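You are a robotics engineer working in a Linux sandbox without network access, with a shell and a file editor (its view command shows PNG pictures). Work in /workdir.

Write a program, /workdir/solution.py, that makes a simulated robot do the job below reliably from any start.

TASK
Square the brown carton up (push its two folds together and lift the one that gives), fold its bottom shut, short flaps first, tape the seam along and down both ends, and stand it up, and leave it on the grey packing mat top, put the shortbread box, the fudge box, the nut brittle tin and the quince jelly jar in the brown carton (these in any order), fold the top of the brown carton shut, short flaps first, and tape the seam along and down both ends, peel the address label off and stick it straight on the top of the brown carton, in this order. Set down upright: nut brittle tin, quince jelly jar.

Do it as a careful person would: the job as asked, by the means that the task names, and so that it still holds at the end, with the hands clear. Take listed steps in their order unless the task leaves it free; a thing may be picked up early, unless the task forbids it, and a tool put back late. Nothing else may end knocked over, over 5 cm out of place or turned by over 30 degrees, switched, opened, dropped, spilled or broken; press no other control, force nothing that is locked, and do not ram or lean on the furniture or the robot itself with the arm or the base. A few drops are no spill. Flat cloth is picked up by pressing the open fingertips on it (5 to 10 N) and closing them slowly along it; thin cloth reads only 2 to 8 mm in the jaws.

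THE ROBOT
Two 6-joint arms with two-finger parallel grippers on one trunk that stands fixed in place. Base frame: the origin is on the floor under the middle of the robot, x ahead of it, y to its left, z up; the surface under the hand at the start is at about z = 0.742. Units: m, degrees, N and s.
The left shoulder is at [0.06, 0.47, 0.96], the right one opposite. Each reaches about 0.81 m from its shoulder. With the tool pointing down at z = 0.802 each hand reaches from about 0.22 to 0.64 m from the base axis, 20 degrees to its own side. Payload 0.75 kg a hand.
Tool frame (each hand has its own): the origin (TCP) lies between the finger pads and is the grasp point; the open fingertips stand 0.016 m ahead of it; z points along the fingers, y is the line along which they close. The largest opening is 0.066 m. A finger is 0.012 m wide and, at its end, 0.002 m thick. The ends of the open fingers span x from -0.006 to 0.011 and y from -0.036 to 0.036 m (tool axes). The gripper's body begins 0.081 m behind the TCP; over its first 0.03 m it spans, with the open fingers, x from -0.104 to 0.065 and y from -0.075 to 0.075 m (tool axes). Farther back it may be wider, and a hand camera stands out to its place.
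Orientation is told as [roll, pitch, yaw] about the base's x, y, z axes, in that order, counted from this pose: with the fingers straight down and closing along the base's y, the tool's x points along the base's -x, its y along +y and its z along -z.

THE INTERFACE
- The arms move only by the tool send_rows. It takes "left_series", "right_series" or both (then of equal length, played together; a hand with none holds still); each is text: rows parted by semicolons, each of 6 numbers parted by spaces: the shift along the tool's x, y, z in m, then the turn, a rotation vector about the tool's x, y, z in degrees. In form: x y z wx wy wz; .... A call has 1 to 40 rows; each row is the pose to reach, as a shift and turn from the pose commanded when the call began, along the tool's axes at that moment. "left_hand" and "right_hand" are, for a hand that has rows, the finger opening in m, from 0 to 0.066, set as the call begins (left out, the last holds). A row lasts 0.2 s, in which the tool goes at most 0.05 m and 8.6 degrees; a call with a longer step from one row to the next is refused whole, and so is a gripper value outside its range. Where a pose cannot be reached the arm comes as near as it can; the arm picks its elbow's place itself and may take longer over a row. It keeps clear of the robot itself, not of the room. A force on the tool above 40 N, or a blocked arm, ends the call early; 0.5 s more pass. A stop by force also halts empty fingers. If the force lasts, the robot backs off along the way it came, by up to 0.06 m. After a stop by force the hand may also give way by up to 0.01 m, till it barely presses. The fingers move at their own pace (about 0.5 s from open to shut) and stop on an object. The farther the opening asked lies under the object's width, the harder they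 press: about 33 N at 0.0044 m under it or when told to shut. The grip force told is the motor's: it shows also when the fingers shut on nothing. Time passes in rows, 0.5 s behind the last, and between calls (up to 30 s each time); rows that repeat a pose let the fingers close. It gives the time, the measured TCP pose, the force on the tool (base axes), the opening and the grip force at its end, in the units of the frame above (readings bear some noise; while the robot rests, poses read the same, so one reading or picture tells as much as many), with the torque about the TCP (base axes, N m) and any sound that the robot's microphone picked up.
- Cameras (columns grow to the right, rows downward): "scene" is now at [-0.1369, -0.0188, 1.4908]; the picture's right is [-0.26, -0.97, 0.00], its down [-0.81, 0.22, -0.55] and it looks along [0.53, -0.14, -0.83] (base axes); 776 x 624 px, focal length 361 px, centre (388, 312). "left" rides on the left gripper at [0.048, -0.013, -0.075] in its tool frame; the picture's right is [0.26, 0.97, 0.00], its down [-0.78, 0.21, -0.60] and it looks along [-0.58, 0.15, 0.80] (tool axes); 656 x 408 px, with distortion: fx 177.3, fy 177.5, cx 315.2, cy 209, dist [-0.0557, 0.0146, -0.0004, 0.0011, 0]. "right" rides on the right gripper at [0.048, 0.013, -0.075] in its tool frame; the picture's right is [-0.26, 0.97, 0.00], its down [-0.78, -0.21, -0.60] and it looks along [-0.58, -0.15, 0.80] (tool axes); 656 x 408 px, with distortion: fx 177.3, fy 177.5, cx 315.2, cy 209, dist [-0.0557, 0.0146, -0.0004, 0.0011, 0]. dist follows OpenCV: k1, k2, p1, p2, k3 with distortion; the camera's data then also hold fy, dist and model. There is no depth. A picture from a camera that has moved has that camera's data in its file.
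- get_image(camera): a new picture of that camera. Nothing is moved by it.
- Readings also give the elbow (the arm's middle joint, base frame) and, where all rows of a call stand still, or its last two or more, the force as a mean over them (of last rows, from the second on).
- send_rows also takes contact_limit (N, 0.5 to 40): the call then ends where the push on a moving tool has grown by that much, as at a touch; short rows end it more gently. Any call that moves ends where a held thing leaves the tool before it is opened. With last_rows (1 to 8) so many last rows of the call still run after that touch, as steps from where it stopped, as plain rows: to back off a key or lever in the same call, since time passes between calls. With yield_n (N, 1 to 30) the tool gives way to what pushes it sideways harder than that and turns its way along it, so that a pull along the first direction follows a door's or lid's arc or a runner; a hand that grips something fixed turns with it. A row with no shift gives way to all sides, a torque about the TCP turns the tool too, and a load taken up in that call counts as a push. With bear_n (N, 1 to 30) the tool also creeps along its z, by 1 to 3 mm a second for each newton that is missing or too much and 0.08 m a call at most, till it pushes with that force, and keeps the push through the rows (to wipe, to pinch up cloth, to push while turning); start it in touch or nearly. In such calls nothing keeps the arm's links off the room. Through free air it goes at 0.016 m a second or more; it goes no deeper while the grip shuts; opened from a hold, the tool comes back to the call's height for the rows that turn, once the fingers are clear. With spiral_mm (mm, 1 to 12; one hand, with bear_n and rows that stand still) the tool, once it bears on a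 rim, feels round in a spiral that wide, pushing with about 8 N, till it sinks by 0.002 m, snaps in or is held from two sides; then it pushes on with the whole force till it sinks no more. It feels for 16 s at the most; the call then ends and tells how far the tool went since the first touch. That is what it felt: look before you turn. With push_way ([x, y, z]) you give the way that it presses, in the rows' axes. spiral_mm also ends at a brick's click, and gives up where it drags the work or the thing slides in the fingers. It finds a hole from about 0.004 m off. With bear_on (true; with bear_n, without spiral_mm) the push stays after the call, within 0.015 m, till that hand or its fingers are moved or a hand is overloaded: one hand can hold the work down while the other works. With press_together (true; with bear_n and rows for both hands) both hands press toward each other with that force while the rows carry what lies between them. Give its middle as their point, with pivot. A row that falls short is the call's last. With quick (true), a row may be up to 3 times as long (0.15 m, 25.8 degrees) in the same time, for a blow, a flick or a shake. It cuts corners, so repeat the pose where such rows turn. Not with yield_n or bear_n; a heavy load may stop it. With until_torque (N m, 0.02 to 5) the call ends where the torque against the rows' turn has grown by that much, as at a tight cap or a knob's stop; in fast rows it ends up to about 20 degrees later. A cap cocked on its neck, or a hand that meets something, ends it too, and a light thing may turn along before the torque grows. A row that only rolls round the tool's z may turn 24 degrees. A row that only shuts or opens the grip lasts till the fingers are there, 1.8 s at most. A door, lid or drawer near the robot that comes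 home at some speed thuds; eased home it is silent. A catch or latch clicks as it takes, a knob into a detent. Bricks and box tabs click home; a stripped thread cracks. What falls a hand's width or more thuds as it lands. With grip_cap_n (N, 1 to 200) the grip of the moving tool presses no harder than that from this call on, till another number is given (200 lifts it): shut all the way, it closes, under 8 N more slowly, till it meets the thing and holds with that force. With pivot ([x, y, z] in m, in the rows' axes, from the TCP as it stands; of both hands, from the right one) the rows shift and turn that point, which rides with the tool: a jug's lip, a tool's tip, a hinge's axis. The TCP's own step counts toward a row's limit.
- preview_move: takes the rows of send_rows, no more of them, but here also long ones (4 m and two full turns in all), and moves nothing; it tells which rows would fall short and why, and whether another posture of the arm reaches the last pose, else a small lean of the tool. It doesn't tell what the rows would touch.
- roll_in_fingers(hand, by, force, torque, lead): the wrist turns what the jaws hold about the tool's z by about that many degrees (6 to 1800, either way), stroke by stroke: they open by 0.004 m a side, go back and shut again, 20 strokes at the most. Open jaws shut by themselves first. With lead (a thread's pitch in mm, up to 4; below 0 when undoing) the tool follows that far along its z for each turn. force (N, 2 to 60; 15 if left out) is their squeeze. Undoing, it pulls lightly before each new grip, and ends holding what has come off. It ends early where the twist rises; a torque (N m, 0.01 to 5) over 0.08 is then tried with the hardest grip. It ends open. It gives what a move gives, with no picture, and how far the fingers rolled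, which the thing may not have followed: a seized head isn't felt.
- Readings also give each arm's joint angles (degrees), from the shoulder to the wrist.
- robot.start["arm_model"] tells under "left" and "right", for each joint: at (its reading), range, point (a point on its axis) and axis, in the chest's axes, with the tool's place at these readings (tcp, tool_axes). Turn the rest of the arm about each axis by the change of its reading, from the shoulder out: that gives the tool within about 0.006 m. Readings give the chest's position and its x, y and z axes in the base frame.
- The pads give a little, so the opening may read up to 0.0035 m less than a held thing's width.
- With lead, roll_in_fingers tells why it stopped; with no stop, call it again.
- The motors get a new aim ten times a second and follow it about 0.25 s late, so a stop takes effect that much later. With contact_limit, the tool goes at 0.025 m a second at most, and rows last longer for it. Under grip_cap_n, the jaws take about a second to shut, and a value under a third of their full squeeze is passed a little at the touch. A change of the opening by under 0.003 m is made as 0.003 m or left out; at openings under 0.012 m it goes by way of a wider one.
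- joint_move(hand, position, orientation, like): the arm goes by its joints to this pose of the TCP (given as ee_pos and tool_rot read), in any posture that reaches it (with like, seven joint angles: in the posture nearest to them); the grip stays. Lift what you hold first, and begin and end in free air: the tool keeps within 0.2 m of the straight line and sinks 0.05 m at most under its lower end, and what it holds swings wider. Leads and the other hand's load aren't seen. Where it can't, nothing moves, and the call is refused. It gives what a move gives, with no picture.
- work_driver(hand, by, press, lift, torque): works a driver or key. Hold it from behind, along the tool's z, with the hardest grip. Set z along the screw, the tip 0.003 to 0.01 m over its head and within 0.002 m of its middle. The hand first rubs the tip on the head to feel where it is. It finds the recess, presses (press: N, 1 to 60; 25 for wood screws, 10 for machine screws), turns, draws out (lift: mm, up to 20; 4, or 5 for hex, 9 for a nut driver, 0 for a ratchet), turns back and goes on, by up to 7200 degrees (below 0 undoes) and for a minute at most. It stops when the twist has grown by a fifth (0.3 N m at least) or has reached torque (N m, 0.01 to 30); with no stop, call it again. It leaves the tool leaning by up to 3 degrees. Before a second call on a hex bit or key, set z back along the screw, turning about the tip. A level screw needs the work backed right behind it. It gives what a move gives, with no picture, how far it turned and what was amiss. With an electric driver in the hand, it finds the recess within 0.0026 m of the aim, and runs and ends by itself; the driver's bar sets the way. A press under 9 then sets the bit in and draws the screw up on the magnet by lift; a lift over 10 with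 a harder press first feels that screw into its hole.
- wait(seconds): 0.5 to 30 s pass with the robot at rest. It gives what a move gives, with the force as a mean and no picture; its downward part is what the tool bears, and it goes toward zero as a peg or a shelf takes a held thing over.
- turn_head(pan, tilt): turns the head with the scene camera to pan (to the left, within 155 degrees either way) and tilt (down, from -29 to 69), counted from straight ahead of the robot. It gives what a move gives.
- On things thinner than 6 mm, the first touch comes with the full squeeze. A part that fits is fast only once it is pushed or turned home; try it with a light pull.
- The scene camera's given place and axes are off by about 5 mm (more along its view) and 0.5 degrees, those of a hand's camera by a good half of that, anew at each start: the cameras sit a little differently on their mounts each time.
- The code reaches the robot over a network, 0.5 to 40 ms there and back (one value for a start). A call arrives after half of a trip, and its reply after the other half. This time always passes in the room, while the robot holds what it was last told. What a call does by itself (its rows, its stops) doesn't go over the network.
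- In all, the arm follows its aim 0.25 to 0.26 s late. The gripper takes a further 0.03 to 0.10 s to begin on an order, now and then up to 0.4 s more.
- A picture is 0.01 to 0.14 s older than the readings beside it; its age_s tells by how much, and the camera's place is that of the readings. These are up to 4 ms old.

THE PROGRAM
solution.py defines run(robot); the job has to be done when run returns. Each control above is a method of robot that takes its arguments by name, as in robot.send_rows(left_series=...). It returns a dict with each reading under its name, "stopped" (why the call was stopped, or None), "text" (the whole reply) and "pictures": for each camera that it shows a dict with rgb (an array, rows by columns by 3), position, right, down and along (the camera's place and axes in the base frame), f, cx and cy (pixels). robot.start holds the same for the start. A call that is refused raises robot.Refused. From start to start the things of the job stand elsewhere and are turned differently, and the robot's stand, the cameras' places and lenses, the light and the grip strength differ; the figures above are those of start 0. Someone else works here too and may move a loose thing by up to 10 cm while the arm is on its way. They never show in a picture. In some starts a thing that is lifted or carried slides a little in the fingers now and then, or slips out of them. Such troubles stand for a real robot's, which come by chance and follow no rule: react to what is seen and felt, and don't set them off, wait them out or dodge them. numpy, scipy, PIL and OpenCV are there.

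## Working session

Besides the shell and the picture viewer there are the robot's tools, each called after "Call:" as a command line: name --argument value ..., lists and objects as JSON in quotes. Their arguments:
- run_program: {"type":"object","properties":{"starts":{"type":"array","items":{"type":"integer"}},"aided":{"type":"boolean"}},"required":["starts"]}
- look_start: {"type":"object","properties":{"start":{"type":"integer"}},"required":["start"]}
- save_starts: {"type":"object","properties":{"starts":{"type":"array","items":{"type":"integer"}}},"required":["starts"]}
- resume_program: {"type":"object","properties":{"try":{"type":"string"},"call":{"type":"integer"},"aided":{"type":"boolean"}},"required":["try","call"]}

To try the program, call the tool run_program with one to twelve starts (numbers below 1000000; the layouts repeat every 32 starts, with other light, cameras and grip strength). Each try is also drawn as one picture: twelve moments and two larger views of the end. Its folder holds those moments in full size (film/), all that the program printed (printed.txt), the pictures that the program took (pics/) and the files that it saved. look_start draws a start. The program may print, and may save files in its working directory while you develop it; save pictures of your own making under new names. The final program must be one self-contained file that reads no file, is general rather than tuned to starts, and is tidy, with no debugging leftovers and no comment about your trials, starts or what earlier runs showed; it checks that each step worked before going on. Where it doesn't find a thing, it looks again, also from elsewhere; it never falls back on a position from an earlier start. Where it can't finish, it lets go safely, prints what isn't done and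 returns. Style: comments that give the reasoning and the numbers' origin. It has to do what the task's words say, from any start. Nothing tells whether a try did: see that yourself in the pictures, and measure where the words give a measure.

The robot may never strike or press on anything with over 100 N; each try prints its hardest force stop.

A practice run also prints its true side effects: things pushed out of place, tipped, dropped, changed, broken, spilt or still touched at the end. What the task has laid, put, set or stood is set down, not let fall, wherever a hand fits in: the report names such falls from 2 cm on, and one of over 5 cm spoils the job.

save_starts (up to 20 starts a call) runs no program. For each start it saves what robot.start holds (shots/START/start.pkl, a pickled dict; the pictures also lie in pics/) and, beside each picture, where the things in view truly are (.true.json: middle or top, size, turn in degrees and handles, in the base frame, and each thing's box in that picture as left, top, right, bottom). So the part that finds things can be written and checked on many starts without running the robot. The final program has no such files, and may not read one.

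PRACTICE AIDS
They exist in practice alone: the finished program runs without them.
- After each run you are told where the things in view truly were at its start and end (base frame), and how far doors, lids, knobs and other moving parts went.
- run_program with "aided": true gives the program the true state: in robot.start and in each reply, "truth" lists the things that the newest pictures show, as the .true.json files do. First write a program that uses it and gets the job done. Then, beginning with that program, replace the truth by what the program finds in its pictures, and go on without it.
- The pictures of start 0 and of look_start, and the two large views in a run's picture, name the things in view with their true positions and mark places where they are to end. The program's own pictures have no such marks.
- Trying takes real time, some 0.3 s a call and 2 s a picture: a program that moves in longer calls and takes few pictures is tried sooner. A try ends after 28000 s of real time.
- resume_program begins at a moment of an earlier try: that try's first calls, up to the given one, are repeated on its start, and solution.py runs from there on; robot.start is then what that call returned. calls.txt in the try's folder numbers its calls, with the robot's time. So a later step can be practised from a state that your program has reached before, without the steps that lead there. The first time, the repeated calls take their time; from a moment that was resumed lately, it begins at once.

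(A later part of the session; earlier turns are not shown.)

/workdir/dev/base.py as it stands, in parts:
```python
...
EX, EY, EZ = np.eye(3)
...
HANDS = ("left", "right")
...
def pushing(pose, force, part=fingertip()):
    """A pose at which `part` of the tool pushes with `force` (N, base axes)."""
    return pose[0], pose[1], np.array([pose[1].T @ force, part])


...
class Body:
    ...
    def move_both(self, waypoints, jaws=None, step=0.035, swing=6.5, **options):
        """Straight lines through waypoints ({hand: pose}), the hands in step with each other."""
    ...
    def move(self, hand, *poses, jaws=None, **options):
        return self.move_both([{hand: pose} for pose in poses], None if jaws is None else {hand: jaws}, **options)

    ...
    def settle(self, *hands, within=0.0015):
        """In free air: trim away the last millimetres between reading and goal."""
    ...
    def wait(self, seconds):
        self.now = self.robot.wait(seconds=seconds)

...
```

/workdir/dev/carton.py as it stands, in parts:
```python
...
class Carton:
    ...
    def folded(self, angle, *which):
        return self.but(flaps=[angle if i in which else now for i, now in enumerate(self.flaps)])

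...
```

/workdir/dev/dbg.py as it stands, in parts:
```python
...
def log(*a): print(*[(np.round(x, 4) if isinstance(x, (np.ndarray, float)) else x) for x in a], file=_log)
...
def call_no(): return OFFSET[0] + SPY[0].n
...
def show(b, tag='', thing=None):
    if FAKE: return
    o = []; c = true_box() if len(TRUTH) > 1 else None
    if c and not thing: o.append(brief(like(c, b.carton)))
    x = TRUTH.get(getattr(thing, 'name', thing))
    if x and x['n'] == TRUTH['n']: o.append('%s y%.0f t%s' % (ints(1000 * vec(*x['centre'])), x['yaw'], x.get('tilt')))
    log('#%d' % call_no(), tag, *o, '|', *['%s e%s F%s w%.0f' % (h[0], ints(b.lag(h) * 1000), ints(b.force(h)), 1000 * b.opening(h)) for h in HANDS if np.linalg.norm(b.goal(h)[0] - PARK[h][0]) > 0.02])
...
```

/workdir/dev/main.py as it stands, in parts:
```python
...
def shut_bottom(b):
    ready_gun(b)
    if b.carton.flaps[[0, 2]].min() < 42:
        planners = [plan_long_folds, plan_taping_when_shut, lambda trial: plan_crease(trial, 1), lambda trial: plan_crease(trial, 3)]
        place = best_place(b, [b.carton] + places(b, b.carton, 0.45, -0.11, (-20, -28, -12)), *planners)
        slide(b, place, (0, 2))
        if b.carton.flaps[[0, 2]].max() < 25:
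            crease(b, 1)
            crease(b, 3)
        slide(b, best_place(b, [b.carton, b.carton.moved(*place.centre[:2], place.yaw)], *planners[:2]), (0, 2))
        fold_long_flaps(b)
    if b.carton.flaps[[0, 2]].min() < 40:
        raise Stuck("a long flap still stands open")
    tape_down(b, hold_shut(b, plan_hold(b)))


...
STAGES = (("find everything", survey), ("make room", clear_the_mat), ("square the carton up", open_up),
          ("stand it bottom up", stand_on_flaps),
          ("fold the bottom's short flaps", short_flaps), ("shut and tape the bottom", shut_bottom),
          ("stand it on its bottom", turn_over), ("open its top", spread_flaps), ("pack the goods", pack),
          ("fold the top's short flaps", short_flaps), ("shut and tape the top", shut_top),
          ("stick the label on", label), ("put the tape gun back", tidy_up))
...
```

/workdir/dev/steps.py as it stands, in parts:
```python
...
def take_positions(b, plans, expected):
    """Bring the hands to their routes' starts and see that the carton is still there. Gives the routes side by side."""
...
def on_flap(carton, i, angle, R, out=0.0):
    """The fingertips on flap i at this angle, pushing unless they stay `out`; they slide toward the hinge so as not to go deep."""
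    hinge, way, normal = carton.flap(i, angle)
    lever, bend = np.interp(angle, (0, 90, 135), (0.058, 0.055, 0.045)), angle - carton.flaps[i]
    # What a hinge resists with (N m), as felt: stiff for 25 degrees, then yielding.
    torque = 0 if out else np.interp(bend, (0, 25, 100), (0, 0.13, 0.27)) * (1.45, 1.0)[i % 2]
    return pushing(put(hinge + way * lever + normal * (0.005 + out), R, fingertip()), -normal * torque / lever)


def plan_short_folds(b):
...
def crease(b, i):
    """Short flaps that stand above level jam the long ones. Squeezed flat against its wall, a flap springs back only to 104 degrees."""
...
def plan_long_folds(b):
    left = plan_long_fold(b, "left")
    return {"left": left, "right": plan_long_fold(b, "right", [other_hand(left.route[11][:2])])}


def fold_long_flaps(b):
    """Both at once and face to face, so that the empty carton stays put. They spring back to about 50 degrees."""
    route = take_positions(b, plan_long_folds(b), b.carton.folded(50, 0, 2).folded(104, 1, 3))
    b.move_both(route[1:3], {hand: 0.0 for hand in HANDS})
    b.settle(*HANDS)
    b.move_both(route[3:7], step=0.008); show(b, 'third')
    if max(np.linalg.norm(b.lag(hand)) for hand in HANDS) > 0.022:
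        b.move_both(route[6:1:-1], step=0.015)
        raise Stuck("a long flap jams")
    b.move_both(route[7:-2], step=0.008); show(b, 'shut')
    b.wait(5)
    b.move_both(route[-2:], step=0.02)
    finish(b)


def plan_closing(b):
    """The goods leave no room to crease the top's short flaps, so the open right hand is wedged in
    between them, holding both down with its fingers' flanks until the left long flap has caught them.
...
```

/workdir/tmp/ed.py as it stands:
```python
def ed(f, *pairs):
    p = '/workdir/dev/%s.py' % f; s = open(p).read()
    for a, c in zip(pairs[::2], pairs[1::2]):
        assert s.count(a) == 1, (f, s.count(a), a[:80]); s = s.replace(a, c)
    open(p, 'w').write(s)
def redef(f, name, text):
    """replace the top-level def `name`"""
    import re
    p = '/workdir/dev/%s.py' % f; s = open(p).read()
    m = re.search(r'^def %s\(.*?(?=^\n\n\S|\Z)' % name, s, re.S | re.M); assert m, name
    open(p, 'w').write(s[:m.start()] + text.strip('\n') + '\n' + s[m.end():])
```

```bash
cd /workdir; grep -h -B1 -A6 "shut c\[" runs/074_start*/log.txt | cut -c1-170 | head -30; ls old; grep -l "def fold_long_flaps" old/*; grep -n -i "long\|fold" runs/035_start4/log.txt | head -20; head -c 2500 runs/035_start4/log.txt
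```

```text
#347 third c[417 -151 868] yaw-14 zt0 sk87 f[36 105 17 105 0 0 1 0] | l e[17 13 0] F[-4 12 3] w0 r e[2 -4 -0] F[-6 -8 5] w0
#348 shut c[405 -190 868] yaw-17 zt0 sk91 f[91 105 15 105 0 0 -2 0] | l e[16 15 -10] F[1 4 2] w0 r e[-1 -4 -3] F[-2 -4 9] w0
#353 SEE c[403 -189 867] yaw-17 zt0 sk94 f[52 104 14 103 0 0 0 0] shown 0.31 err[1 -1 -1 0 3] f[-0 -0 -1 -2]
STUCK 353 shut and tape the bottom a long flap still stands open
GAVE UP
base.py
carton.py
dbg.py
e1.py
e10.py
e11.py
e12.py
e13.py
e14.py
e15.py
e16.py
e17.py
e18.py
e19.py
e2.py
e20.py
e21.py
e22.py
e23.py
e24.py
e25.py
e26.py
e27.py
e28.py
e29.py
e3.py
e4.py
e5.py
e6.py
e7.py
e8.py
e9.py
exp
fake.py
find.py
job1.py
job2.py
job3.py
job4.py
job5.py
kin.py
lib0.py
see.py
thing.py
old/job1.py
2:l fold_a_long_flap room 25 (40, 55, 180) [  43   33   63 -138  -42  -55]
3:r fold_a_long_flap room 19 (0, 55, 180) [ 17 -16 129  63  42  93]
#4 F c[ 0.428 -0.144  0.868] yaw-26 zt0 sk87 f1,104,-1,103,1,0,0,0 | l e[ 0  0 -6] F[ 2  0 -1] w55 r e[ 2  1 -4] F[4 2 1] w50
l fold_a_long_flap room 25 (40, 55, 180) [  43   33   63 -138  -42  -55]
r fold_a_long_flap room 19 (0, 55, 180) [ 17 -16 129  63  42  93]
#7 beside c[ 0.428 -0.145  0.868] yaw-26 zt0 sk87 f1,104,-1,103,1,0,1,0 | l e[ 0  1 -2] F[-2  0  1] w0 r e[0 0 1] F[ 1 -1  2] w0
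#8 follow c[ 0.428 -0.145  0.868] yaw-27 zt0 sk87 f4,104,2,103,1,0,1,0 | l e[8 5 0] F[-5  7  1] w0 r e[ 2 -1  1] F[-4 -4  0] w0
#9 follow c[ 0.433 -0.142  0.868] yaw-30 zt0 sk87 f12,104,9,103,1,0,1,0 | l e[18 13  0] F[-3  9  1] w0 r e[ 1 -2 -1] F[-7 -5  2] w0
#10 follow c[ 0.433 -0.144  0.868] yaw-31 zt0 sk87 f27,104,20,103,1,0,1,0 | l e[20 13  2] F[-1 12  2] w0 r e[ 1 -3  1] F[-7 -8  2] w0
#11 follow c[ 0.432 -0.146  0.868] yaw-32 zt0 sk87 f46,104,40,103,2,0,-0,0 | l e[18 10  2] F[-1 13  3] w0 r e[ 3 -3 -1] F[-7 -9  2] w0
#12 follow c[ 0.426 -0.153  0.868] yaw-34 zt0 sk88 f65,104,54,102,5,0,-1,0 | l e[12  4  7] F[3 6 4] w0 r e[0 3 2] F[-5 -6  4] w0
#13 follow c[ 0.423 -0.154  0.868] yaw-34 zt0 sk89 f78,104,83,102,5,0,-1,0 | l e[-18 -13   2] F[-3  4  5] w0 r e[-1  2  2] F[-1 -3  4] w0
#14 follow c[ 0.423 -0.153  0.868] yaw-33 zt0 sk89 f90,104,91,102,3,0,2,0 | l e[-13  -8   6] F[-2  2 11] w0 r e[-3  4  1] F[1 1 6] w0
#15 follow c[ 0.423 -0.153  0.868] yaw-33 zt0 sk89 f91,104,91,102,3,0,2,0 | l e[-1 -3  6] F[-4  4 10] w0 r e[-2  3  1] F[0 0 6] w0
#16 held c[ 0.423 -0.153  0.868] yaw-33 zt0 sk89 f91,104,91,102,3,0,2,0 | l e[-1 -3  6] F[-3  3  9] w0 r e[-2  3  1] F[-1  0  9] w0
#17 free c[ 0.423 -0.152  0.868] yaw-33 zt0 sk89 f51,104,52,102,2,0,1,0 | l e[ 1  0 -2] F[ 5 -6 -1] w0 r e[-1  0 -2] F[ 0  1 -3] w0
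#21 G c[ 0.423 -0.152  0.868] yaw-33 zt0 sk89 f51,104,52,102,2,0,1,0 | l e[ 1 -1 -5] F[ 4 -2  0] w0 r e[-1  2 -9] F[ 0  1 -2] w0
MARK G call 189
#26 grip c[ 0.423 -0.153  0.868] yaw-33 zt0 sk89 f51,104,52,102,2,0,1,0 | l e[ 1 -1 -5] F[ 3 -2  2] w0 r e[0 1 0] F[1 1 5] w22
#29 turned c[ 0.423 -0.153  0.868] yaw-33 zt0 sk89 f51,104,52,102,2,0,1,0 | l e[ 0  0 -6] F[ 2 -1  0] w0 r e[ 0 -1  1] F[-1 -1 -3] w45
#33 grip c[ 0.423 -0.153  0.868] yaw-33 zt0 sk89 f51,104,52,102,2,0,1,0 | l e[ 0  0 -6] F[ 2 -2  0] w0 r e[1 0 0] F[2 0 6] w22
#35 up c[ 0.423 -0.153  0.868] yaw-33 zt0 sk89 f51,104,52,102,2,0,1,0 | l e[ 0  0 -5] F[ 1 -1  0] w0 r e[ 0  0 -6] F[-7 -1 -7] w22
MARK gun call 208
l hold_both_flaps room 28 (35, 50, 0) [ 60  31  65  11  34 -14]
#46 above c[ 0.423 -0.152  0.868] grep: old/exp: Is a directory
```

```bash
cd /workdir; sed -n '/^def plan_long_f/,/^def plan_hold/p' old/job1.py | head -70;  sed -n '/^def follow/,/^def /p' old/job1.py old/base.py | head -40; sed -n '/^def on_flap/,/^def /p' old/job1.py; grep -n "left c\|right c\|wedge c\|follow" runs/060_start4/log.txt | cut -c1-170 | head -30
```

```text
def plan_long_fold(carton, hand, obstacles):
    i = side_of(carton, (0, 2), hand)
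    first = carton.flaps[i]

    def fold_a_long_flap(turned, tilt, roll):
        def at(angle, out=0.0, push=False):
            R = aim(heading(-carton.wall(i)[2]) + turned, np.interp(angle, (-55, 0), (tilt + 17, tilt)), roll)
            return on_flap(carton, i, angle, R, fingertip(), out, push)
        away = backed(at(first, 0.012), 0.04)
        return ([raised(away, 0.06), away, at(first, 0.012)] + [at(angle, push=True) for angle in np.linspace(first, 90, 9)]
                + [at(60, 0.005), raised(backed(at(60), 0.05), 0.03)])
    option, q = choose(hand, fold_a_long_flap, product((0, 20, -20, 40, -40), (55, 45), (180, 0)), [carton.folded(90, 0, 1, 2, 3), *obstacles], 15)
    return fold_a_long_flap(*option), q


def fold_long_flaps(b, carton, hold=3, obstacles=()):
    """Both hands fold a long flap each, face to face so that the carton stays put. They spring half back."""
    plan = {}
    for hand in HANDS:
        plan[hand], q = plan_long_fold(carton, hand, obstacles)
        obstacles = [*obstacles, other_hand(*[pose[:2] for pose in plan[hand][-3:]])]
        b.jump(hand, *plan[hand][0], like=q)
    route = [dict(zip(HANDS, poses)) for poses in zip(plan["left"], plan["right"])]
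    b.move_both(route[1:3], {hand: 0.0 for hand in HANDS}); show(b, 'beside')
    b.move_both(route[3:-2], step=0.008)
    b.wait(hold); show(b, 'held')
    b.move_both(route[-2:], step=0.02); show(b, 'free')
    return carton.folded(55, 0, 2)


def fold_over_short_flaps(b, carton, obstacles):
    """Short flaps that stand above level jam the long ones, so the open right hand holds both down between its fingers' flanks."""
    left, q_left = plan_long_fold(carton, "left", obstacles)
    inward = -carton.wall(side_of(carton, (0, 2), "right"))[2]

    def hold_both_short_flaps(tilt, roll):
        low = put(carton.centre - 0.03 * inward + (HINGE[1] - 0.024) * EZ, aim(heading(inward), tilt, roll), fingertip())
        return [raised(low, 0.14), raised(low, 0.06), low]

    option, q = choose("right", hold_both_short_flaps, product((18, 10, 0), (0, 180)), [carton, other_hand(*[pose[:2] for pose in left[6:10]])])
    wedge = hold_both_short_flaps(*option)
    b.jump("left", *left[0], like=q_left)
    b.jump("right", *wedge[0], like=q)
    b.move_both([{"left": left[1], "right": wedge[1]}, {"left": left[2]}], {"left": 0.0, "right": 0.066})
    b.settle("right"); show(b, 'above')
    b.move("right", wedge[2], step=0.006); show(b, 'wedge')
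    b.move("left", *left[3:10], step=0.008); show(b, 'left')
    b.move("right", wedge[0], jaws=0.04); show(b, 'out')
    b.move("left", *left[10:12], step=0.008); show(b, 'left')
    right, q = plan_long_fold(carton, "right", [*obstacles, other_hand(left[11][:2])])
    b.jump("right", *right[0], like=q)
    b.move("right", *right[1:3], jaws=0.0)
    b.move("right", *right[3:12], step=0.008); show(b, 'right')
    b.move("left", *left[-2:], step=0.02)
    hold_shut(b, carton, [other_hand(right[-3][:2])])
    b.move("right", *right[-2:], step=0.02); show(b, 'free')
    return carton.folded(90, 0, 1, 2, 3)


def lid(carton):
    """The middle of the shut end's outside, and the way along its seam toward the robot."""
    return carton.centre + (HINGE[0] + BOARD / 2) * EZ, carton.R[:, 0] * -np.sign(carton.R[0, 0])


def hold_shut(b, carton, obstacles):
    """The left hand presses both long flaps down near the robot's end, a finger either side of the seam."""
    top, seam = lid(carton)

    def hold_both_flaps(turned, tilt, roll):
        R = aim(heading(seam) + 180 - turned, tilt, roll)
def on_flap(carton, i, angle, R, tip, out=0.0, push=False):
    """A fingertip on flap i at this angle; it slides toward the hinge so as not to go deep."""
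    hinge, way, normal = carton.flap(i, angle)
    lever = np.interp(angle, (0, 90, 135), (0.058, 0.055, 0.045))
    pose = put(hinge + way * lever + normal * (0.005 + out), R, tip)
    return pushing(pose, -normal * flap_torque(i, angle - carton.flaps[i]) / lever) if push else pose


def flap_torque(i, bend):
15:#16 wedge c[ 0.445 -0.105  0.794] yaw153 zt180 sk89 f90,90,90,90,-56,73,-54,73 | l e[ 0 -1  1] F[-4  2  2] w0 r e[ 0  0 -1] F[0 0 4] w66
16:#17 wedge c[ 0.445 -0.105  0.794] yaw153 zt180 sk89 f90,90,90,90,-56,77,-54,79 | l e[ 0 -1  1] F[-3  2  3] w0 r e[0 0 2] F[-2 -2  8] w63
17:#18 wedge c[ 0.445 -0.105  0.794] yaw153 zt180 sk89 f90,90,90,90,-56,84,-54,86 | l e[ 1 -1  1] F[-3  3  4] w0 r e[0 0 3] F[-1 -2  8] w60
18:#19 wedge c[ 0.445 -0.105  0.794] yaw153 zt180 sk89 f90,90,90,90,-56,95,-54,96 | l e[ 1 -1  1] F[-4  3  1] w0 r e[ 0  0 -1] F[1 2 2] w60
19:#20 wedge c[ 0.445 -0.105  0.794] yaw153 zt180 sk89 f90,90,90,90,-56,103,-54,105 | l e[ 1 -1  1] F[-3  3  2] w0 r e[ 0 -1 -2] F[2 2 0] w63
20:#21 left c[ 0.445 -0.105  0.794] yaw153 zt180 sk89 f90,90,90,90,-56,103,-48,105 | l e[2 1 1] F[ 2  0 -4] w0 r e[ 0 -1 -2] F[2 1 1] w63
21:#22 left c[ 0.445 -0.105  0.794] yaw153 zt180 sk89 f90,90,90,90,-56,104,-30,105 | l e[-1 -2  1] F[ 2  1 -4] w0 r e[ 0 -1 -3] F[1 1 0] w63
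22:#23 left c[ 0.445 -0.105  0.794] yaw153 zt180 sk89 f90,90,90,90,-56,104,-9,105 | l e[-5 -6  2] F[ 2  1 -6] w0 r e[ 0 -1 -3] F[0 0 1] w63
23:#24 left c[ 0.445 -0.106  0.794] yaw153 zt180 sk89 f90,90,90,90,-56,104,12,106 | l e[-11 -10   3] F[-1  3 -1] w0 r e[-1 -1 -3] F[1 0 0] w64
24:#25 left c[ 0.444 -0.106  0.794] yaw153 zt180 sk89 f90,90,90,90,-56,104,27,106 | l e[-12 -10   0] F[-3  7  2] w0 r e[-1 -1 -4] F[0 0 0] w64
25:#26 left c[ 0.444 -0.106  0.794] yaw153 zt180 sk89 f90,90,90,90,-56,105,43,106 | l e[-10  -8  -2] F[-4  7  3] w0 r e[-1 -1 -4] F[1 0 0] w64
26:#27 left c[ 0.444 -0.106  0.794] yaw153 zt180 sk89 f90,90,90,90,-56,105,59,106 | l e[-10  -6  -3] F[-5  8  5] w0 r e[-1 -1 -4] F[0 0 0] w64
28:#30 left c[ 0.444 -0.107  0.794] yaw153 zt180 sk89 f90,90,90,90,-56,90,90,90 | l e[ 0  0 -1] F[-4  3  7] w0 r e[ 1 -1  1] F[ 1  1 -2] w40
30:#33 right c[ 0.444 -0.106  0.794] yaw153 zt180 sk89 f90,90,90,90,-49,90,90,90 | l e[ 1 -1 -2] F[-3  2  5] w0 r e[2 0 1] F[-1 -2 -5] w0
31:#34 right c[ 0.444 -0.106  0.794] yaw153 zt180 sk89 f90,90,90,90,-30,90,90,90 | l e[ 1 -1 -2] F[-3  2  6] w0 r e[3 1 4] F[-2 -2 -5] w0
32:#35 right c[ 0.444 -0.106  0.794] yaw153 zt180 sk89 f90,90,90,90,-13,90,90,90 | l e[ 1 -1 -2] F[-2  2  7] w0 r e[2 2 3] F[-1 -1 -5] w0
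33:#36 right c[ 0.444 -0.106  0.794] yaw153 zt180 sk89 f90,90,90,90,3,90,90,90 | l e[ 1 -1 -2] F[-2  2  7] w0 r e[0 3 3] F[ 0 -2 -4] w0
34:#37 right c[ 0.444 -0.106  0.794] yaw153 zt180 sk89 f90,90,90,90,19,90,90,90 | l e[ 1 -1 -2] F[-1  3  7] w0 r e[-1  3  1] F[-5 -5  1] w0
35:#38 right c[ 0.444 -0.106  0.794] yaw153 zt180 sk89 f90,90,90,90,34,90,90,90 | l e[ 1 -1 -2] F[-2  2  8] w0 r e[-1  2  0] F[-5 -5  2] w0
36:#39 right c[ 0.444 -0.106  0.794] yaw153 zt180 sk89 f90,90,90,90,53,90,90,90 | l e[ 1 -1 -2] F[-2  2  6] w0 r e[-1  3  1] F[-5 -4  5] w0
37:#40 right c[ 0.444 -0.106  0.794] yaw153 zt180 sk89 f90,90,90,90,71,90,90,90 | l e[ 1 -1 -2] F[-2  2  7] w0 r e[-1  2  0] F[-4 -2  6] w0
38:#41 right c[ 0.444 -0.107  0.794] yaw153 zt180 sk89 f90,90,90,90,90,90,90,90 | l e[ 1 -1 -2] F[-1  3  5] w0 r e[ 0  1 -1] F[-3 -2  6] w0
```

```bash
cd /workdir; cat dev/dbgrun.py mk; sed -n '/^def show/,/^def note/p' dev/dbg.py; sed -n '/^def joint_lag/,/^def pushing/p' dev/base.py | head -60; cat dev/x2.py
```

```text
_best_place = best_place
def best_place(b, options, *planners):
    def quiet(planner):
        def f(trial):
            PLANNING[0] += 1
            try: return planner(trial)
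            finally: PLANNING[0] -= 1
        return f
    t = time.time(); r = _best_place(b, options, *[quiet(p) for p in planners])
    if time.time() - t > 10: log('slow planning %.0f' % (time.time() - t))
    return r
if FAKE:
    def calibrate(b): b.mat = vec(*true_mat()[:2], 0); park(b, *HANDS)
    def see_carton(b, *others):
        if not b.gun_home:
            i = static()['brown carton inside']; b.carton = lying(*(vec(*i['top']) + rz(i['yaw']) @ vec(0.075, 0.045, 0))[:2], i['yaw'], 2); log(brief(b.carton))
        return b.carton
    def see_things(b, *names):
        for k in names:
            if k not in b.things: b.things[k] = true_thing(k)
    def recheck(b, hand, thing): return thing
    def see_hold(b, hold): return hold
def mark(b, k):
    b.wait(0.5); log('=== MARK', k, STAGES[k][0] if k < len(STAGES) else 'end', 'call', call_no(), 't %.0f' % b.now['time_s'], 'real %.0f' % (time.time() - T0))
    pickle.dump(dict(t=b.now['time_s'], p=b.now['left_ee_pos'] + b.now['right_ee_pos'], n=call_no(), k=k, last=freeze(LAST[0]), body=freeze({n: v for n, v in vars(b).items() if n not in ('robot', 'now')})), open('mark_%d.pkl' % k, 'wb'))
def run(robot):
    b = Body(Spy(robot)); first = 0
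    if b.now['time_s'] > 0.5 or os.environ.get('MARK'):
        def cost(f):
            m = pickle.load(open(f, 'rb'))
            return abs(m['t'] - b.now['time_s']) / 3 + 200 * np.abs(vec(*m['p']) - vec(*b.now['left_ee_pos'], *b.now['right_ee_pos'])).max() if 'body' in m else 1e9
        f = os.environ.get('MARK') or min(sorted(glob.glob('/workdir/runs/*_start%d/mark_*.pkl' % start_no()))[::-1], key=cost); m = pickle.load(open(f, 'rb'))
        vars(b).update(thaw(m['body'])); OFFSET[0] = m['n']; LAST[0] = thaw(m['last']); first = m['k']; log('resumed', f, cost(f))
        if FAKE:
            for h in HANDS: robot.cmd[h] = b.arm[h].command; robot.q[h] = b.arm[h].q
            b.wait(1)
    for k in range(first, min(UNTIL, len(STAGES))):
        try:
            if not work_at(b, *STAGES[k]): log('GAVE UP'); return
        except Exception: log('CRASH', traceback.format_exc()); raise
        mark(b, k + 1)
#!/bin/bash
# ./mk [last stage] [extra dev files]: dev build
cd /workdir/dev; u=${1:-99}; shift; (cat base.py carton.py see.py find.py thing.py dbg.py steps.py pack.py main.py; echo "UNTIL = $u"; cat dbgrun.py; for x in "$@"; do cat $x.py; done) > ../solution.py; python3 -m py_compile ../solution.py
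def show(b, tag='', thing=None):
    if FAKE: return
    o = []; c = true_box() if len(TRUTH) > 1 else None
    if c and not thing: o.append(brief(like(c, b.carton)))
    x = TRUTH.get(getattr(thing, 'name', thing))
    if x and x['n'] == TRUTH['n']: o.append('%s y%.0f t%s' % (ints(1000 * vec(*x['centre'])), x['yaw'], x.get('tilt')))
    log('#%d' % call_no(), tag, *o, '|', *['%s e%s F%s w%.0f' % (h[0], ints(b.lag(h) * 1000), ints(b.force(h)), 1000 * b.opening(h)) for h in HANDS if np.linalg.norm(b.goal(h)[0] - PARK[h][0]) > 0.02])
def start_no():
    return int(os.environ.get('FAKE') or os.getcwd().split('start')[-1].split('_')[0])
_static = {}
def static():
    if not _static: _static.update({t['name']: t for f in sorted(glob.glob('/workdir/shots/%d/pics/*.true.json' % (start_no() % 32))) for t in json.load(open(f))['things']})
    return _static
def true_mat(): return vec(*static()['grey packing mat top']['top'])
def freeze(v):
    if isinstance(v, (Carton, Thing, Arm)): return ('@', type(v).__name__, dict(vars(v)))
    if isinstance(v, dict): return {k: freeze(x) for k, x in v.items()}
    if isinstance(v, (list, tuple)): return type(v)(freeze(x) for x in v)
    return v
def thaw(v):
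    if isinstance(v, tuple) and len(v) == 3 and isinstance(v[0], str) and v[0] == '@': o = object.__new__(globals()[v[1]]); vars(o).update(v[2]); return o
    if isinstance(v, dict): return {k: thaw(x) for k, x in v.items()}
    if isinstance(v, (list, tuple)): return type(v)(thaw(x) for x in v)
    return v
def peer(b):
    """dev: look at the far wall with a hand"""
    if FAKE: return
    top, t = b.carton.lid(); point = top - 0.114 * t - 0.03 * EZ
    for hand in ('right', 'left'):
        def look_at_it(side, rise, far, az, tilt, roll):
            R = aim(heading(point - SHOULDER[hand]) + az, tilt, roll)
            return [put(point + far * (flat(heading(-t) + side) * cos(rise) + EZ * sin(rise)), R, CAMERA_AT[hand])]
        def sees(o):
            p, R = look_at_it(*o)[0]; d = unit(R.T @ (point - p) - CAMERA_AT[hand]); return d @ CAMERA_ALONG[hand] > cos(35) and d[0] < -0.6 and p[2] > 0.86
        try: plan = b.choose(hand, look_at_it, filter(sees, product((0, 25, -25, 50, -50), (45, 55), (0.19, 0.23), (0, 45, -45, 90, -90), (10, 30, 50), range(-150, 180, 30))), [b.carton], enough=8, least=3)
        except Stuck: continue
        b.begin(hand, plan); b.grip(hand, 0.066); snap(b, 'far', hand); park(b, hand); return
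def joint_lag(hand, q, way):
    """How far (degrees) each joint rests from its command after it has moved `way` (-1 to 1).

    A soft joint sags with the weight that it bears and trails by its friction, which grows
    with that weight too. The factors are a least-squares fit to free moves of these arms.
    """
    elbow, wrist, _, R = links(hand, q)
    a = q * SENSE[hand]
    lift_axis = rz(a[0])[:, 1]
    pitch_axis = (rz(a[0]) @ ry(a[1] + a[2]) @ rz(a[3]))[:, 1]
    gripper = wrist + R[:, 2] * 0.1
    shoulder = np.cross(EZ, gripper + 0.6 * wrist + 1.2 * elbow - 2.8 * SHOULDER[hand]) @ lift_axis
    moment = np.cross(EZ, gripper - wrist)
    roll, pitch = moment @ unit(wrist - elbow) * SENSE[hand][3], moment @ pitch_axis
    sag = vec(0, 0.16 + 0.9 * shoulder, 0.53, 5.5 * roll, 2.9 * pitch - 0.07, 0.05)
    friction = vec(0.1, 0.22 + 0.62 * abs(shoulder), 0.5, 0.12 + 2.2 * abs(roll), 0.24, 0.16)
    return sag - friction * way


STIFFNESS = vec(86, 530, 454, 21, 74, 21)  # N m a radian, from how far the joints give under a push


def joint_give(hand, q, force, point):
    """How far (degrees) the joints' command must lead for `point` to push with `force`."""
    elbow, wrist, _, R = links(hand, q)
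    a = q * SENSE[hand]
    forearm = rz(a[0]) @ ry(a[1] + a[2])
    axes = np.array([EZ, forearm[:, 1], forearm[:, 1], forearm[:, 2], (forearm @ rz(a[3]))[:, 1], R[:, 2]])
    levers = point - np.array([SHOULDER[hand], SHOULDER[hand], elbow, wrist, wrist, wrist])
    return np.degrees((np.cross(levers, force) * axes).sum(axis=1) / STIFFNESS) * SENSE[hand]


# ---------------------------------------------------------------- choosing routes

TABLE, MAT = 0.740, 0.741
PLATE_EDGE, PLATE_TOP = 0.18, 0.83  # the robot's own base plate
# Outline of the gripper in tool axes: its rail, the hand camera, the tall bracket, the fingers' roots.
GRIPPER = np.array(
    [(x, y, z) for z in (-0.081, -0.111) for x in (-0.018, 0.018) for y in np.linspace(-0.075, 0.075, 7)]
    + [(x, y, z) for y in (-0.025, 0.025) for x, z in
       ((0.065, -0.075), (0.065, -0.1), (0.04, -0.075), (-0.045, -0.115), (-0.075, -0.112), (-0.104, -0.102), (-0.112, -0.13))])


def outline(p, R):
    return p + GRIPPER @ R.T


def outside(*beyond):
    """Distance from a solid, given how far a point lies beyond each of its sides."""
    beyond = np.array(beyond)
    return np.linalg.norm(np.maximum(beyond, 0), axis=0) + np.minimum(beyond.max(axis=0), 0)


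# An obstacle is a function that gives the distance of points from it.
def table(points):
    return np.minimum(points[:, 2] - TABLE, outside(points[:, 0] - PLATE_EDGE, points[:, 2] - PLATE_TOP))


def other_hand(*poses):
    cloud = np.vstack([outline(*pose) for pose in poses])
def plan_short_folds(b):
    carton, plans = b.carton, {}
    for hand in HANDS:
        i = carton.side_of((1, 3), hand)
        first = carton.flaps[i]

        def fold_a_short_flap(last, turned, roll):
            def at(angle, out=0.0):
                R = aim(heading(-carton.wall(i)[2]) + turned, np.interp(angle, (0, 45, 80, 120), (82, 82, 52, last)), roll)
                return on_flap(carton, i, angle, R, out)
            away = backed(at(first, 0.012), 0.04)
            return ([raised(away, 0.06), away, at(first, 0.012)] + [at(angle) for angle in np.linspace(first, 134, 11)]
                    + [at(75, 0.005), raised(backed(at(75), 0.05), 0.03)])
        others = [other_hand(*[pose[:2] for pose in plans["left"].route[-4:]])] if plans else []
        plans[hand] = b.choose(hand, fold_a_short_flap, product((30, 40), (0,), (180, 0)), [carton.folded(135, 1, 3), *others], enough=8)
    return plans
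def fold_short_flaps(b):
    route = take_positions(b, plan_short_folds(b), b.carton.folded(75, 1, 3))
    b.move_both(route[1:3], {hand: 0.04 for hand in HANDS}); show(b, 'beside')
    for k in range(3, 12):
        b.move_both(route[k:k + 1], step=0.008); show(b, 'a%.0f t%.0f' % ((k - 3) * 13.4, math.degrees(math.acos(-b.pose('left')[1][2, 2]))))
        if abs(true_box().skew - 90) > 35: break
    raise SystemExit
```

```bash
cd /workdir/tmp; cat > p.py <<'EOF'
from ed import *
redef('steps', 'fold_long_flaps', '''def fold_long_flaps(b):
    """The empty carton needs holding: by the left flap's spring while the right one is folded, then by the right hand's weight on that.

    Both spring back to about 50 degrees.
    """
    route = take_positions(b, plan_long_folds(b), b.carton.folded(50, 0, 2))
    b.move_both(route[1:3], {hand: 0.0 for hand in HANDS})
    b.settle(*HANDS)
    for k, poses in zip((3, 4, 5, 5, 5, 4, 4, 3, 3), route[3:12]):
        b.move_both([{**poses, "left": route[k]["left"]}], step=0.008); show(b, 'right')
    b.move("right", pushing(route[11]["right"], -14 * EZ)); show(b, 'bear')
    for poses in route[4:12]:
        b.move("left", poses["left"], step=0.008); show(b, 'left')
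    b.wait(5)
    b.move_both(route[-2:], step=0.02)
    finish(b)
''')
ed('steps', '''    torque = 0 if out else np.interp(bend, (0, 25, 100), (0, 0.13, 0.27)) * (1.45, 1.0)[i % 2]
''', '''    torque = 0 if out else np.interp(bend, (0, 25, 100), (0, 0.13, 0.27)) * (1.45, 1.0)[i % 2]
    if not out and i % 2 == 0 and carton.flaps[4] < 45:
        torque = np.interp(bend, (0, 20), (0, 0.35))
''')
ed('main', '''        if b.carton.flaps[[0, 2]].max() < 25:
            crease(b, 1)
            crease(b, 3)
''', '''        for i in (1, 3):
            if b.carton.flaps[i] < 92 and b.carton.flaps[[0, 2]].max() < 25:
                crease(b, i)
''')
s = open('../dev/dbgrun.py').read()
s = s.replace('''def mark(b, k):
    b.wait(0.5); log('=== MARK', k,''', '''STAGE = [0]
_finish = finish
def finish(b):
    _finish(b)
    if not FAKE: mark(b, STAGE[0], '--- sub')
def mark(b, k, tag='=== MARK'):
    b.wait(0.5); log(tag, k,''').replace("open('mark_%d.pkl' % k, 'wb')", "open('mark_%d.pkl' % k if tag[0] == '=' else 'mark_%d_%d.pkl' % (k, call_no()), 'wb')")
s = s.replace("        try:\n            if not work_at", "        STAGE[0] = k\n        try:\n            if not work_at")
s = s.replace("STAGES[k][0] if k < len(STAGES) else 'end'", "STAGES[k][0] if k < len(STAGES) and tag[0] == '=' else ''")
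open('../dev/dbgrun.py', 'w').write(s)
EOF
python3 p.py; cd ..; cat dev/pack.py; ./mk; ./fk 0 7 12
```

```text
# ---------------------------------------------------------------- packing

def transfer(thing, over, target, pick, drop, tilt, roll, lean):
    """The hand's route, with the thing's foot as high as `over` on the way; up there the fingers may lean more."""
    start, end = thing.grasp(pick, tilt, roll), target.grasp(drop, tilt, roll)
    up = [(raised(pose, over - at.foot[2])[0], aim(azimuth, tilt + lean, roll)) for pose, at, azimuth in ((start, thing, pick), (end, target, drop))]
    return [up[0], raised(start, 0.05), start, raised(start, 0.05), *up, raised(end, 0.07), end, raised(end, 0.07), up[1]]


# The heights to clear (the goods, the carton's flaps), and the fingers' tilts to try.
INTO_CARTON, ON_TABLE = ([0.91], (8, 0, 16, 24)), ((0.825, 0.93), (8, 20, 32, 45))


def plan_move(b, hand, thing, targets, heights, tilts):
    """A plan that takes a thing to one of these places; None if there is none."""
    obstacles = [b.carton, *b.around(thing.name), *contents(b)]

    def fits(pose, opening):
        return (overreach(hand, *pose) < 0 and finger_room([pose], opening, obstacles) > 0.003
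                and rate_route(hand, [pose], obstacles, least=3)[1] is not None)

    def options():
        for tilt, roll in product(tilts, (0, 180)):
            picks = [a for a in thing.azimuths(hand) if fits(thing.grasp(a, tilt, roll), 0.066)]
            for target in targets if picks else ():
                drops = [a for a in target.azimuths(hand) if fits(target.grasp(a, tilt, roll), thing.size[1] + 0.006)]
                yield from product([thing], heights, [target], picks[:2], drops[:2], [tilt], [roll], (0, 18))

    try:
        return choose(hand, transfer, options(), obstacles, 8, 1)
    except NoWay:
        return None


def move_thing(b, hand, plan):
    thing, over, target, pick, *posture = plan.option
    log('move', hand, thing.name, thing.foot, target.foot, pick, posture)
    b.begin(hand, plan)
    b.move(hand, raised(plan.route[1], 0.02), jaws=0.066)
    found = recheck(b, hand, thing)
    route = transfer(found, over, target, pick + found.yaw - thing.yaw, *posture)
    b.move(hand, raised(route[2], 0.035))
    b.settle(hand); show(b, 'above', thing)
    b.move(hand, route[2], step=0.015)
    b.grip(hand, 0.0); show(b, 'grip', thing)
    if abs(b.opening(hand) - thing.size[1] + 0.002) > 0.006 and not FAKE:
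        raise Stuck("the %s hand missed the %s" % (hand, thing.name))
    b.holding = True
    del b.things[thing.name]
    b.move(hand, *route[3:7], step=0.025)
    b.settle(hand); show(b, 'over', thing)
    b.move(hand, raised(route[7], 0.02), step=0.015)
    b.move(hand, raised(route[7], -0.004), step=0.004, contact_limit=10); show(b, 'down', thing)
    b.holding = False
    b.grip(hand, thing.size[1] + 0.007)
    b.move(hand, *route[8:], step=0.02); show(b, 'free', thing)
    return target


def slot(carton, name, count):
    """The place in the carton for the first or second box or can.

    The cans stand on the bare floor between the short flaps; the boxes lie across on those flaps, which slope by 11 degrees.
    """
    yaw = wrap(carton.yaw, 180)
    x, y, floor, lean = (((0, -0.026, BOARD, 0), (0, 0.038, BOARD, 0)) if blank(name).round
                         else ((0.066, 0, 2 * BOARD, -11), (-0.066, 0, 2 * BOARD, 11)))[count]
    return Thing(name, *(carton.centre + rz(yaw) @ vec(x, y, 0))[:2], yaw + 90, MAT + floor, lean)


def contents(b):
    return [slot(b.carton, name, count) for name, count in b.packed.items()]


def free_slots(b, name):
    taken = [count for other, count in b.packed.items() if blank(other).round == blank(name).round]
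    return {slot(b.carton, name, count): count for count in (0, 1) if count not in taken}


def free_spots(b, thing):
    """Places on the table for a thing, clear of all else and of the edges (0.19 before and 0.45 left of the mat's middle)."""
    spots = [thing.at(x, y, heading(vec(x, y, 0) - SHOULDER["right"]) + turned)
             for x in b.mat[0] + np.arange(-0.14, 0.2, 0.025) for y in b.mat[1] + np.arange(0, 0.41, 0.025)
             for turned in ((0,) if thing.round else (15, 45, -15))]
    solids = [b.carton, *b.around(thing.name)]
    return [spot for spot in spots if spot.rim()[:, 0].min() > b.mat[0] - 0.185 and spot.rim()[:, 1].max() < b.mat[1] + 0.44
            and all(solid(spot.rim() + z * EZ).min() > 0.025 for solid in solids for z in (0.01, 0.11, 0.15))]


def set_down(b, thing, spots):
    """Bring a thing to the first of these spots that a hand can get it to; False if there is none."""
    for spot, hand in ((spot, hand) for spot in spots for hand in HANDS):
        if plan := plan_move(b, hand, thing, [spot], *ON_TABLE):
            b.things[thing.name] = move_thing(b, hand, plan)
            park(b, hand)
            see_things(b, thing.name)
            return True
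    return False


def move_aside(b, thing, harmless=bool):
    """Bring a thing to the left of the mat, the farther the better."""
    spots = [spot for spot in free_spots(b, thing) if spot.foot[1] > b.mat[1] + 0.24 and spot.foot[0] < b.mat[0] + 0.1]
    set_down(b, thing, filter(harmless, sorted(spots, key=lambda spot: -spot.foot[1])))


def pack_one(b):
    """One thing goes into the carton, or to a spot from which the right hand can take it there."""
    loose = [whereabouts(b, name) for name in GOODS if name not in b.packed]
    # The boxes go in first: the taller cans would leave the fingers no room beside them.
    due = [thing for thing in loose if not thing.round] or loose
    for thing, hand in product(due, ("right", "left")):
        slots = free_slots(b, thing.name)
        if plan := plan_move(b, hand, thing, slots, *INTO_CARTON):
            b.packed[thing.name] = slots[move_thing(b, hand, plan)]
            b.expected = b.carton
            return finish(b)
    crowding = [thing for thing in loose if thing not in due and min(box(thing.rim()).min() for box in due) < 0.03]
    for thing in due + crowding:
        spots = sorted(free_spots(b, thing), key=lambda spot: np.linalg.norm(spot.foot[:2] - (0.2, 0)))[:40]
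        if set_down(b, thing, (spot for spot in spots if plan_move(b, "right", spot, free_slots(b, thing.name), *INTO_CARTON))):
            return None
    raise NoWay("no hand can bring the %s to the carton" % due[0].name)


# ---------------------------------------------------------------- the label

BITE = 0.012  # how far the fingertips reach over the label's end


def label_grip(yaw, slope, turned, side):
    """Tool axes for pinching a label's end that points along `yaw` and `slope` downward; the fingers cross it by `turned`."""
    return rz(yaw) @ ry(slope) @ edgewise(turned, 90, side)


def peeling(feeder, steepest, turned, least, side):
    """The left hand pinches the overhanging end and lifts it at 45 degrees; the fingers slope with it as far as the wrist can."""
    along = flat(feeder.yaw)
    bar = feeder.label() - (LABEL[0] / 2 - OVERHANG) * along

    def at(peeled, angle):
        free = OVERHANG - BITE + peeled
        point = bar + (peeled - free * cos(angle)) * along + free * sin(angle) * EZ
        return put(point, label_grip(feeder.yaw, np.clip(angle, least, steepest), turned, side), fingertip())
    start = at(0, 0)
    return ([raised(backed(start, 0.05), 0.06), backed(start, 0.04), start, at(0, 20)]
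            + [at(peeled, min(45, 25 + 1000 * peeled)) for peeled in np.arange(0.01, 0.111, 0.02)] + [raised(at(0.11, 45), 0.04)])


def label_spot(carton):
    """On the lid's left half, lengthwise."""
    top, seam = carton.lid()
    return top + 0.03 * np.cross(seam, EZ), seam


def plan_labelling(b):
    """The label is lowered free end first, and the right hand dabs it on before the left lets go."""
    middle, seam = label_spot(b.carton)
    free = LABEL[0] - BITE
    peel = choose("left", peeling, product([whereabouts(b, "label feeder")], (45, 30, 18), (0, -20, 20), (12, 17), (1, -1)), [b.carton, *b.around()], enough=5)

    def lay_the_label(slope):
        def at(angle):
            point = middle + (free * cos(angle) - LABEL[0] / 2) * seam + (free * sin(angle) + 0.003) * EZ
            return put(point, label_grip(heading(-seam), slope - 0.3 * angle, peel.option[2], peel.option[4]), fingertip())
        return [raised(at(28), 0.05)] + [at(angle) for angle in (28, 22, 15, 8, 0)] + [backed(at(0), 0.04), raised(backed(at(0), 0.06), 0.08)]

    def dab_the_label(turned, tilt, roll):
        R = aim(heading(-seam) + 90 - turned, tilt, roll)
        return [put(middle + s * seam + z * EZ, R, fingertip()) for s in (-0.045, 0.045) for z in (0.1, 0)]

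    return {"peel": peel, "lay": b.choose("left", lay_the_label, product((28, 22, 34)), [b.carton], enough=8),
            "dab": b.choose("right", dab_the_label, product((0, 15, -15), (25, 40), (0, 180)), [b.carton], enough=8)}


def peel_label(b, plan):
    feeder, *posture = plan.option
    b.begin("left", plan)
    b.grip("left", 0.066)
    route = peeling(recheck(b, "left", feeder), *posture)
    b.move("left", route[1], jaws=0.03)
    b.settle("left")
    b.move("left", route[2], step=0.01)
    b.settle("left"); show(b, 'astride', 'address label')
    b.grip("left", 0.0)
    b.move("left", *route[3:], step=0.005, swing=3); show(b, 'peeled', 'address label'); snap(b, 'peeled', 'left', 'scene')


def stick_label(b, plans):
    middle, seam = label_spot(b.carton)
    route, R = plans["lay"].route, plans["dab"].route[0][1]

    def dab(*spots):
        for s in spots:
            pose = put(middle + s * seam, R, fingertip())
            b.move("right", raised(pose, 0.012), jaws=0.04)
            b.move("right", pose, pushing(pose, -8 * EZ), step=0.005)
            b.move("right", raised(pose, 0.012))

    take_positions(b, {"left": plans["lay"], "right": plans["dab"]}, b.carton)
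    b.settle("left"); show(b, 'over', 'address label')
    b.move("left", *route[1:6], step=0.005); show(b, 'laid', 'address label')
    dab(-0.04, -0.02)
    b.grip("left", 0.008)
    b.move("left", route[6], step=0.006)
    b.move("left", route[7])
    dab(0, 0.022, 0.045)
    b.shift("right", 0.1 * EZ)
    finish(b); show(b, 'stuck', 'address label')
0: fake 0 ok: calls 483 time 815  | mv 7 carry 6 drag 1 low: lift_the_fold:1  
7: fake 7 ok: calls 485 time 816  | mv 8 carry 6 drag 1 low:  
12: fake 12 ok: calls 485 time 817  | mv 8 carry 6 drag 1 low:  
```

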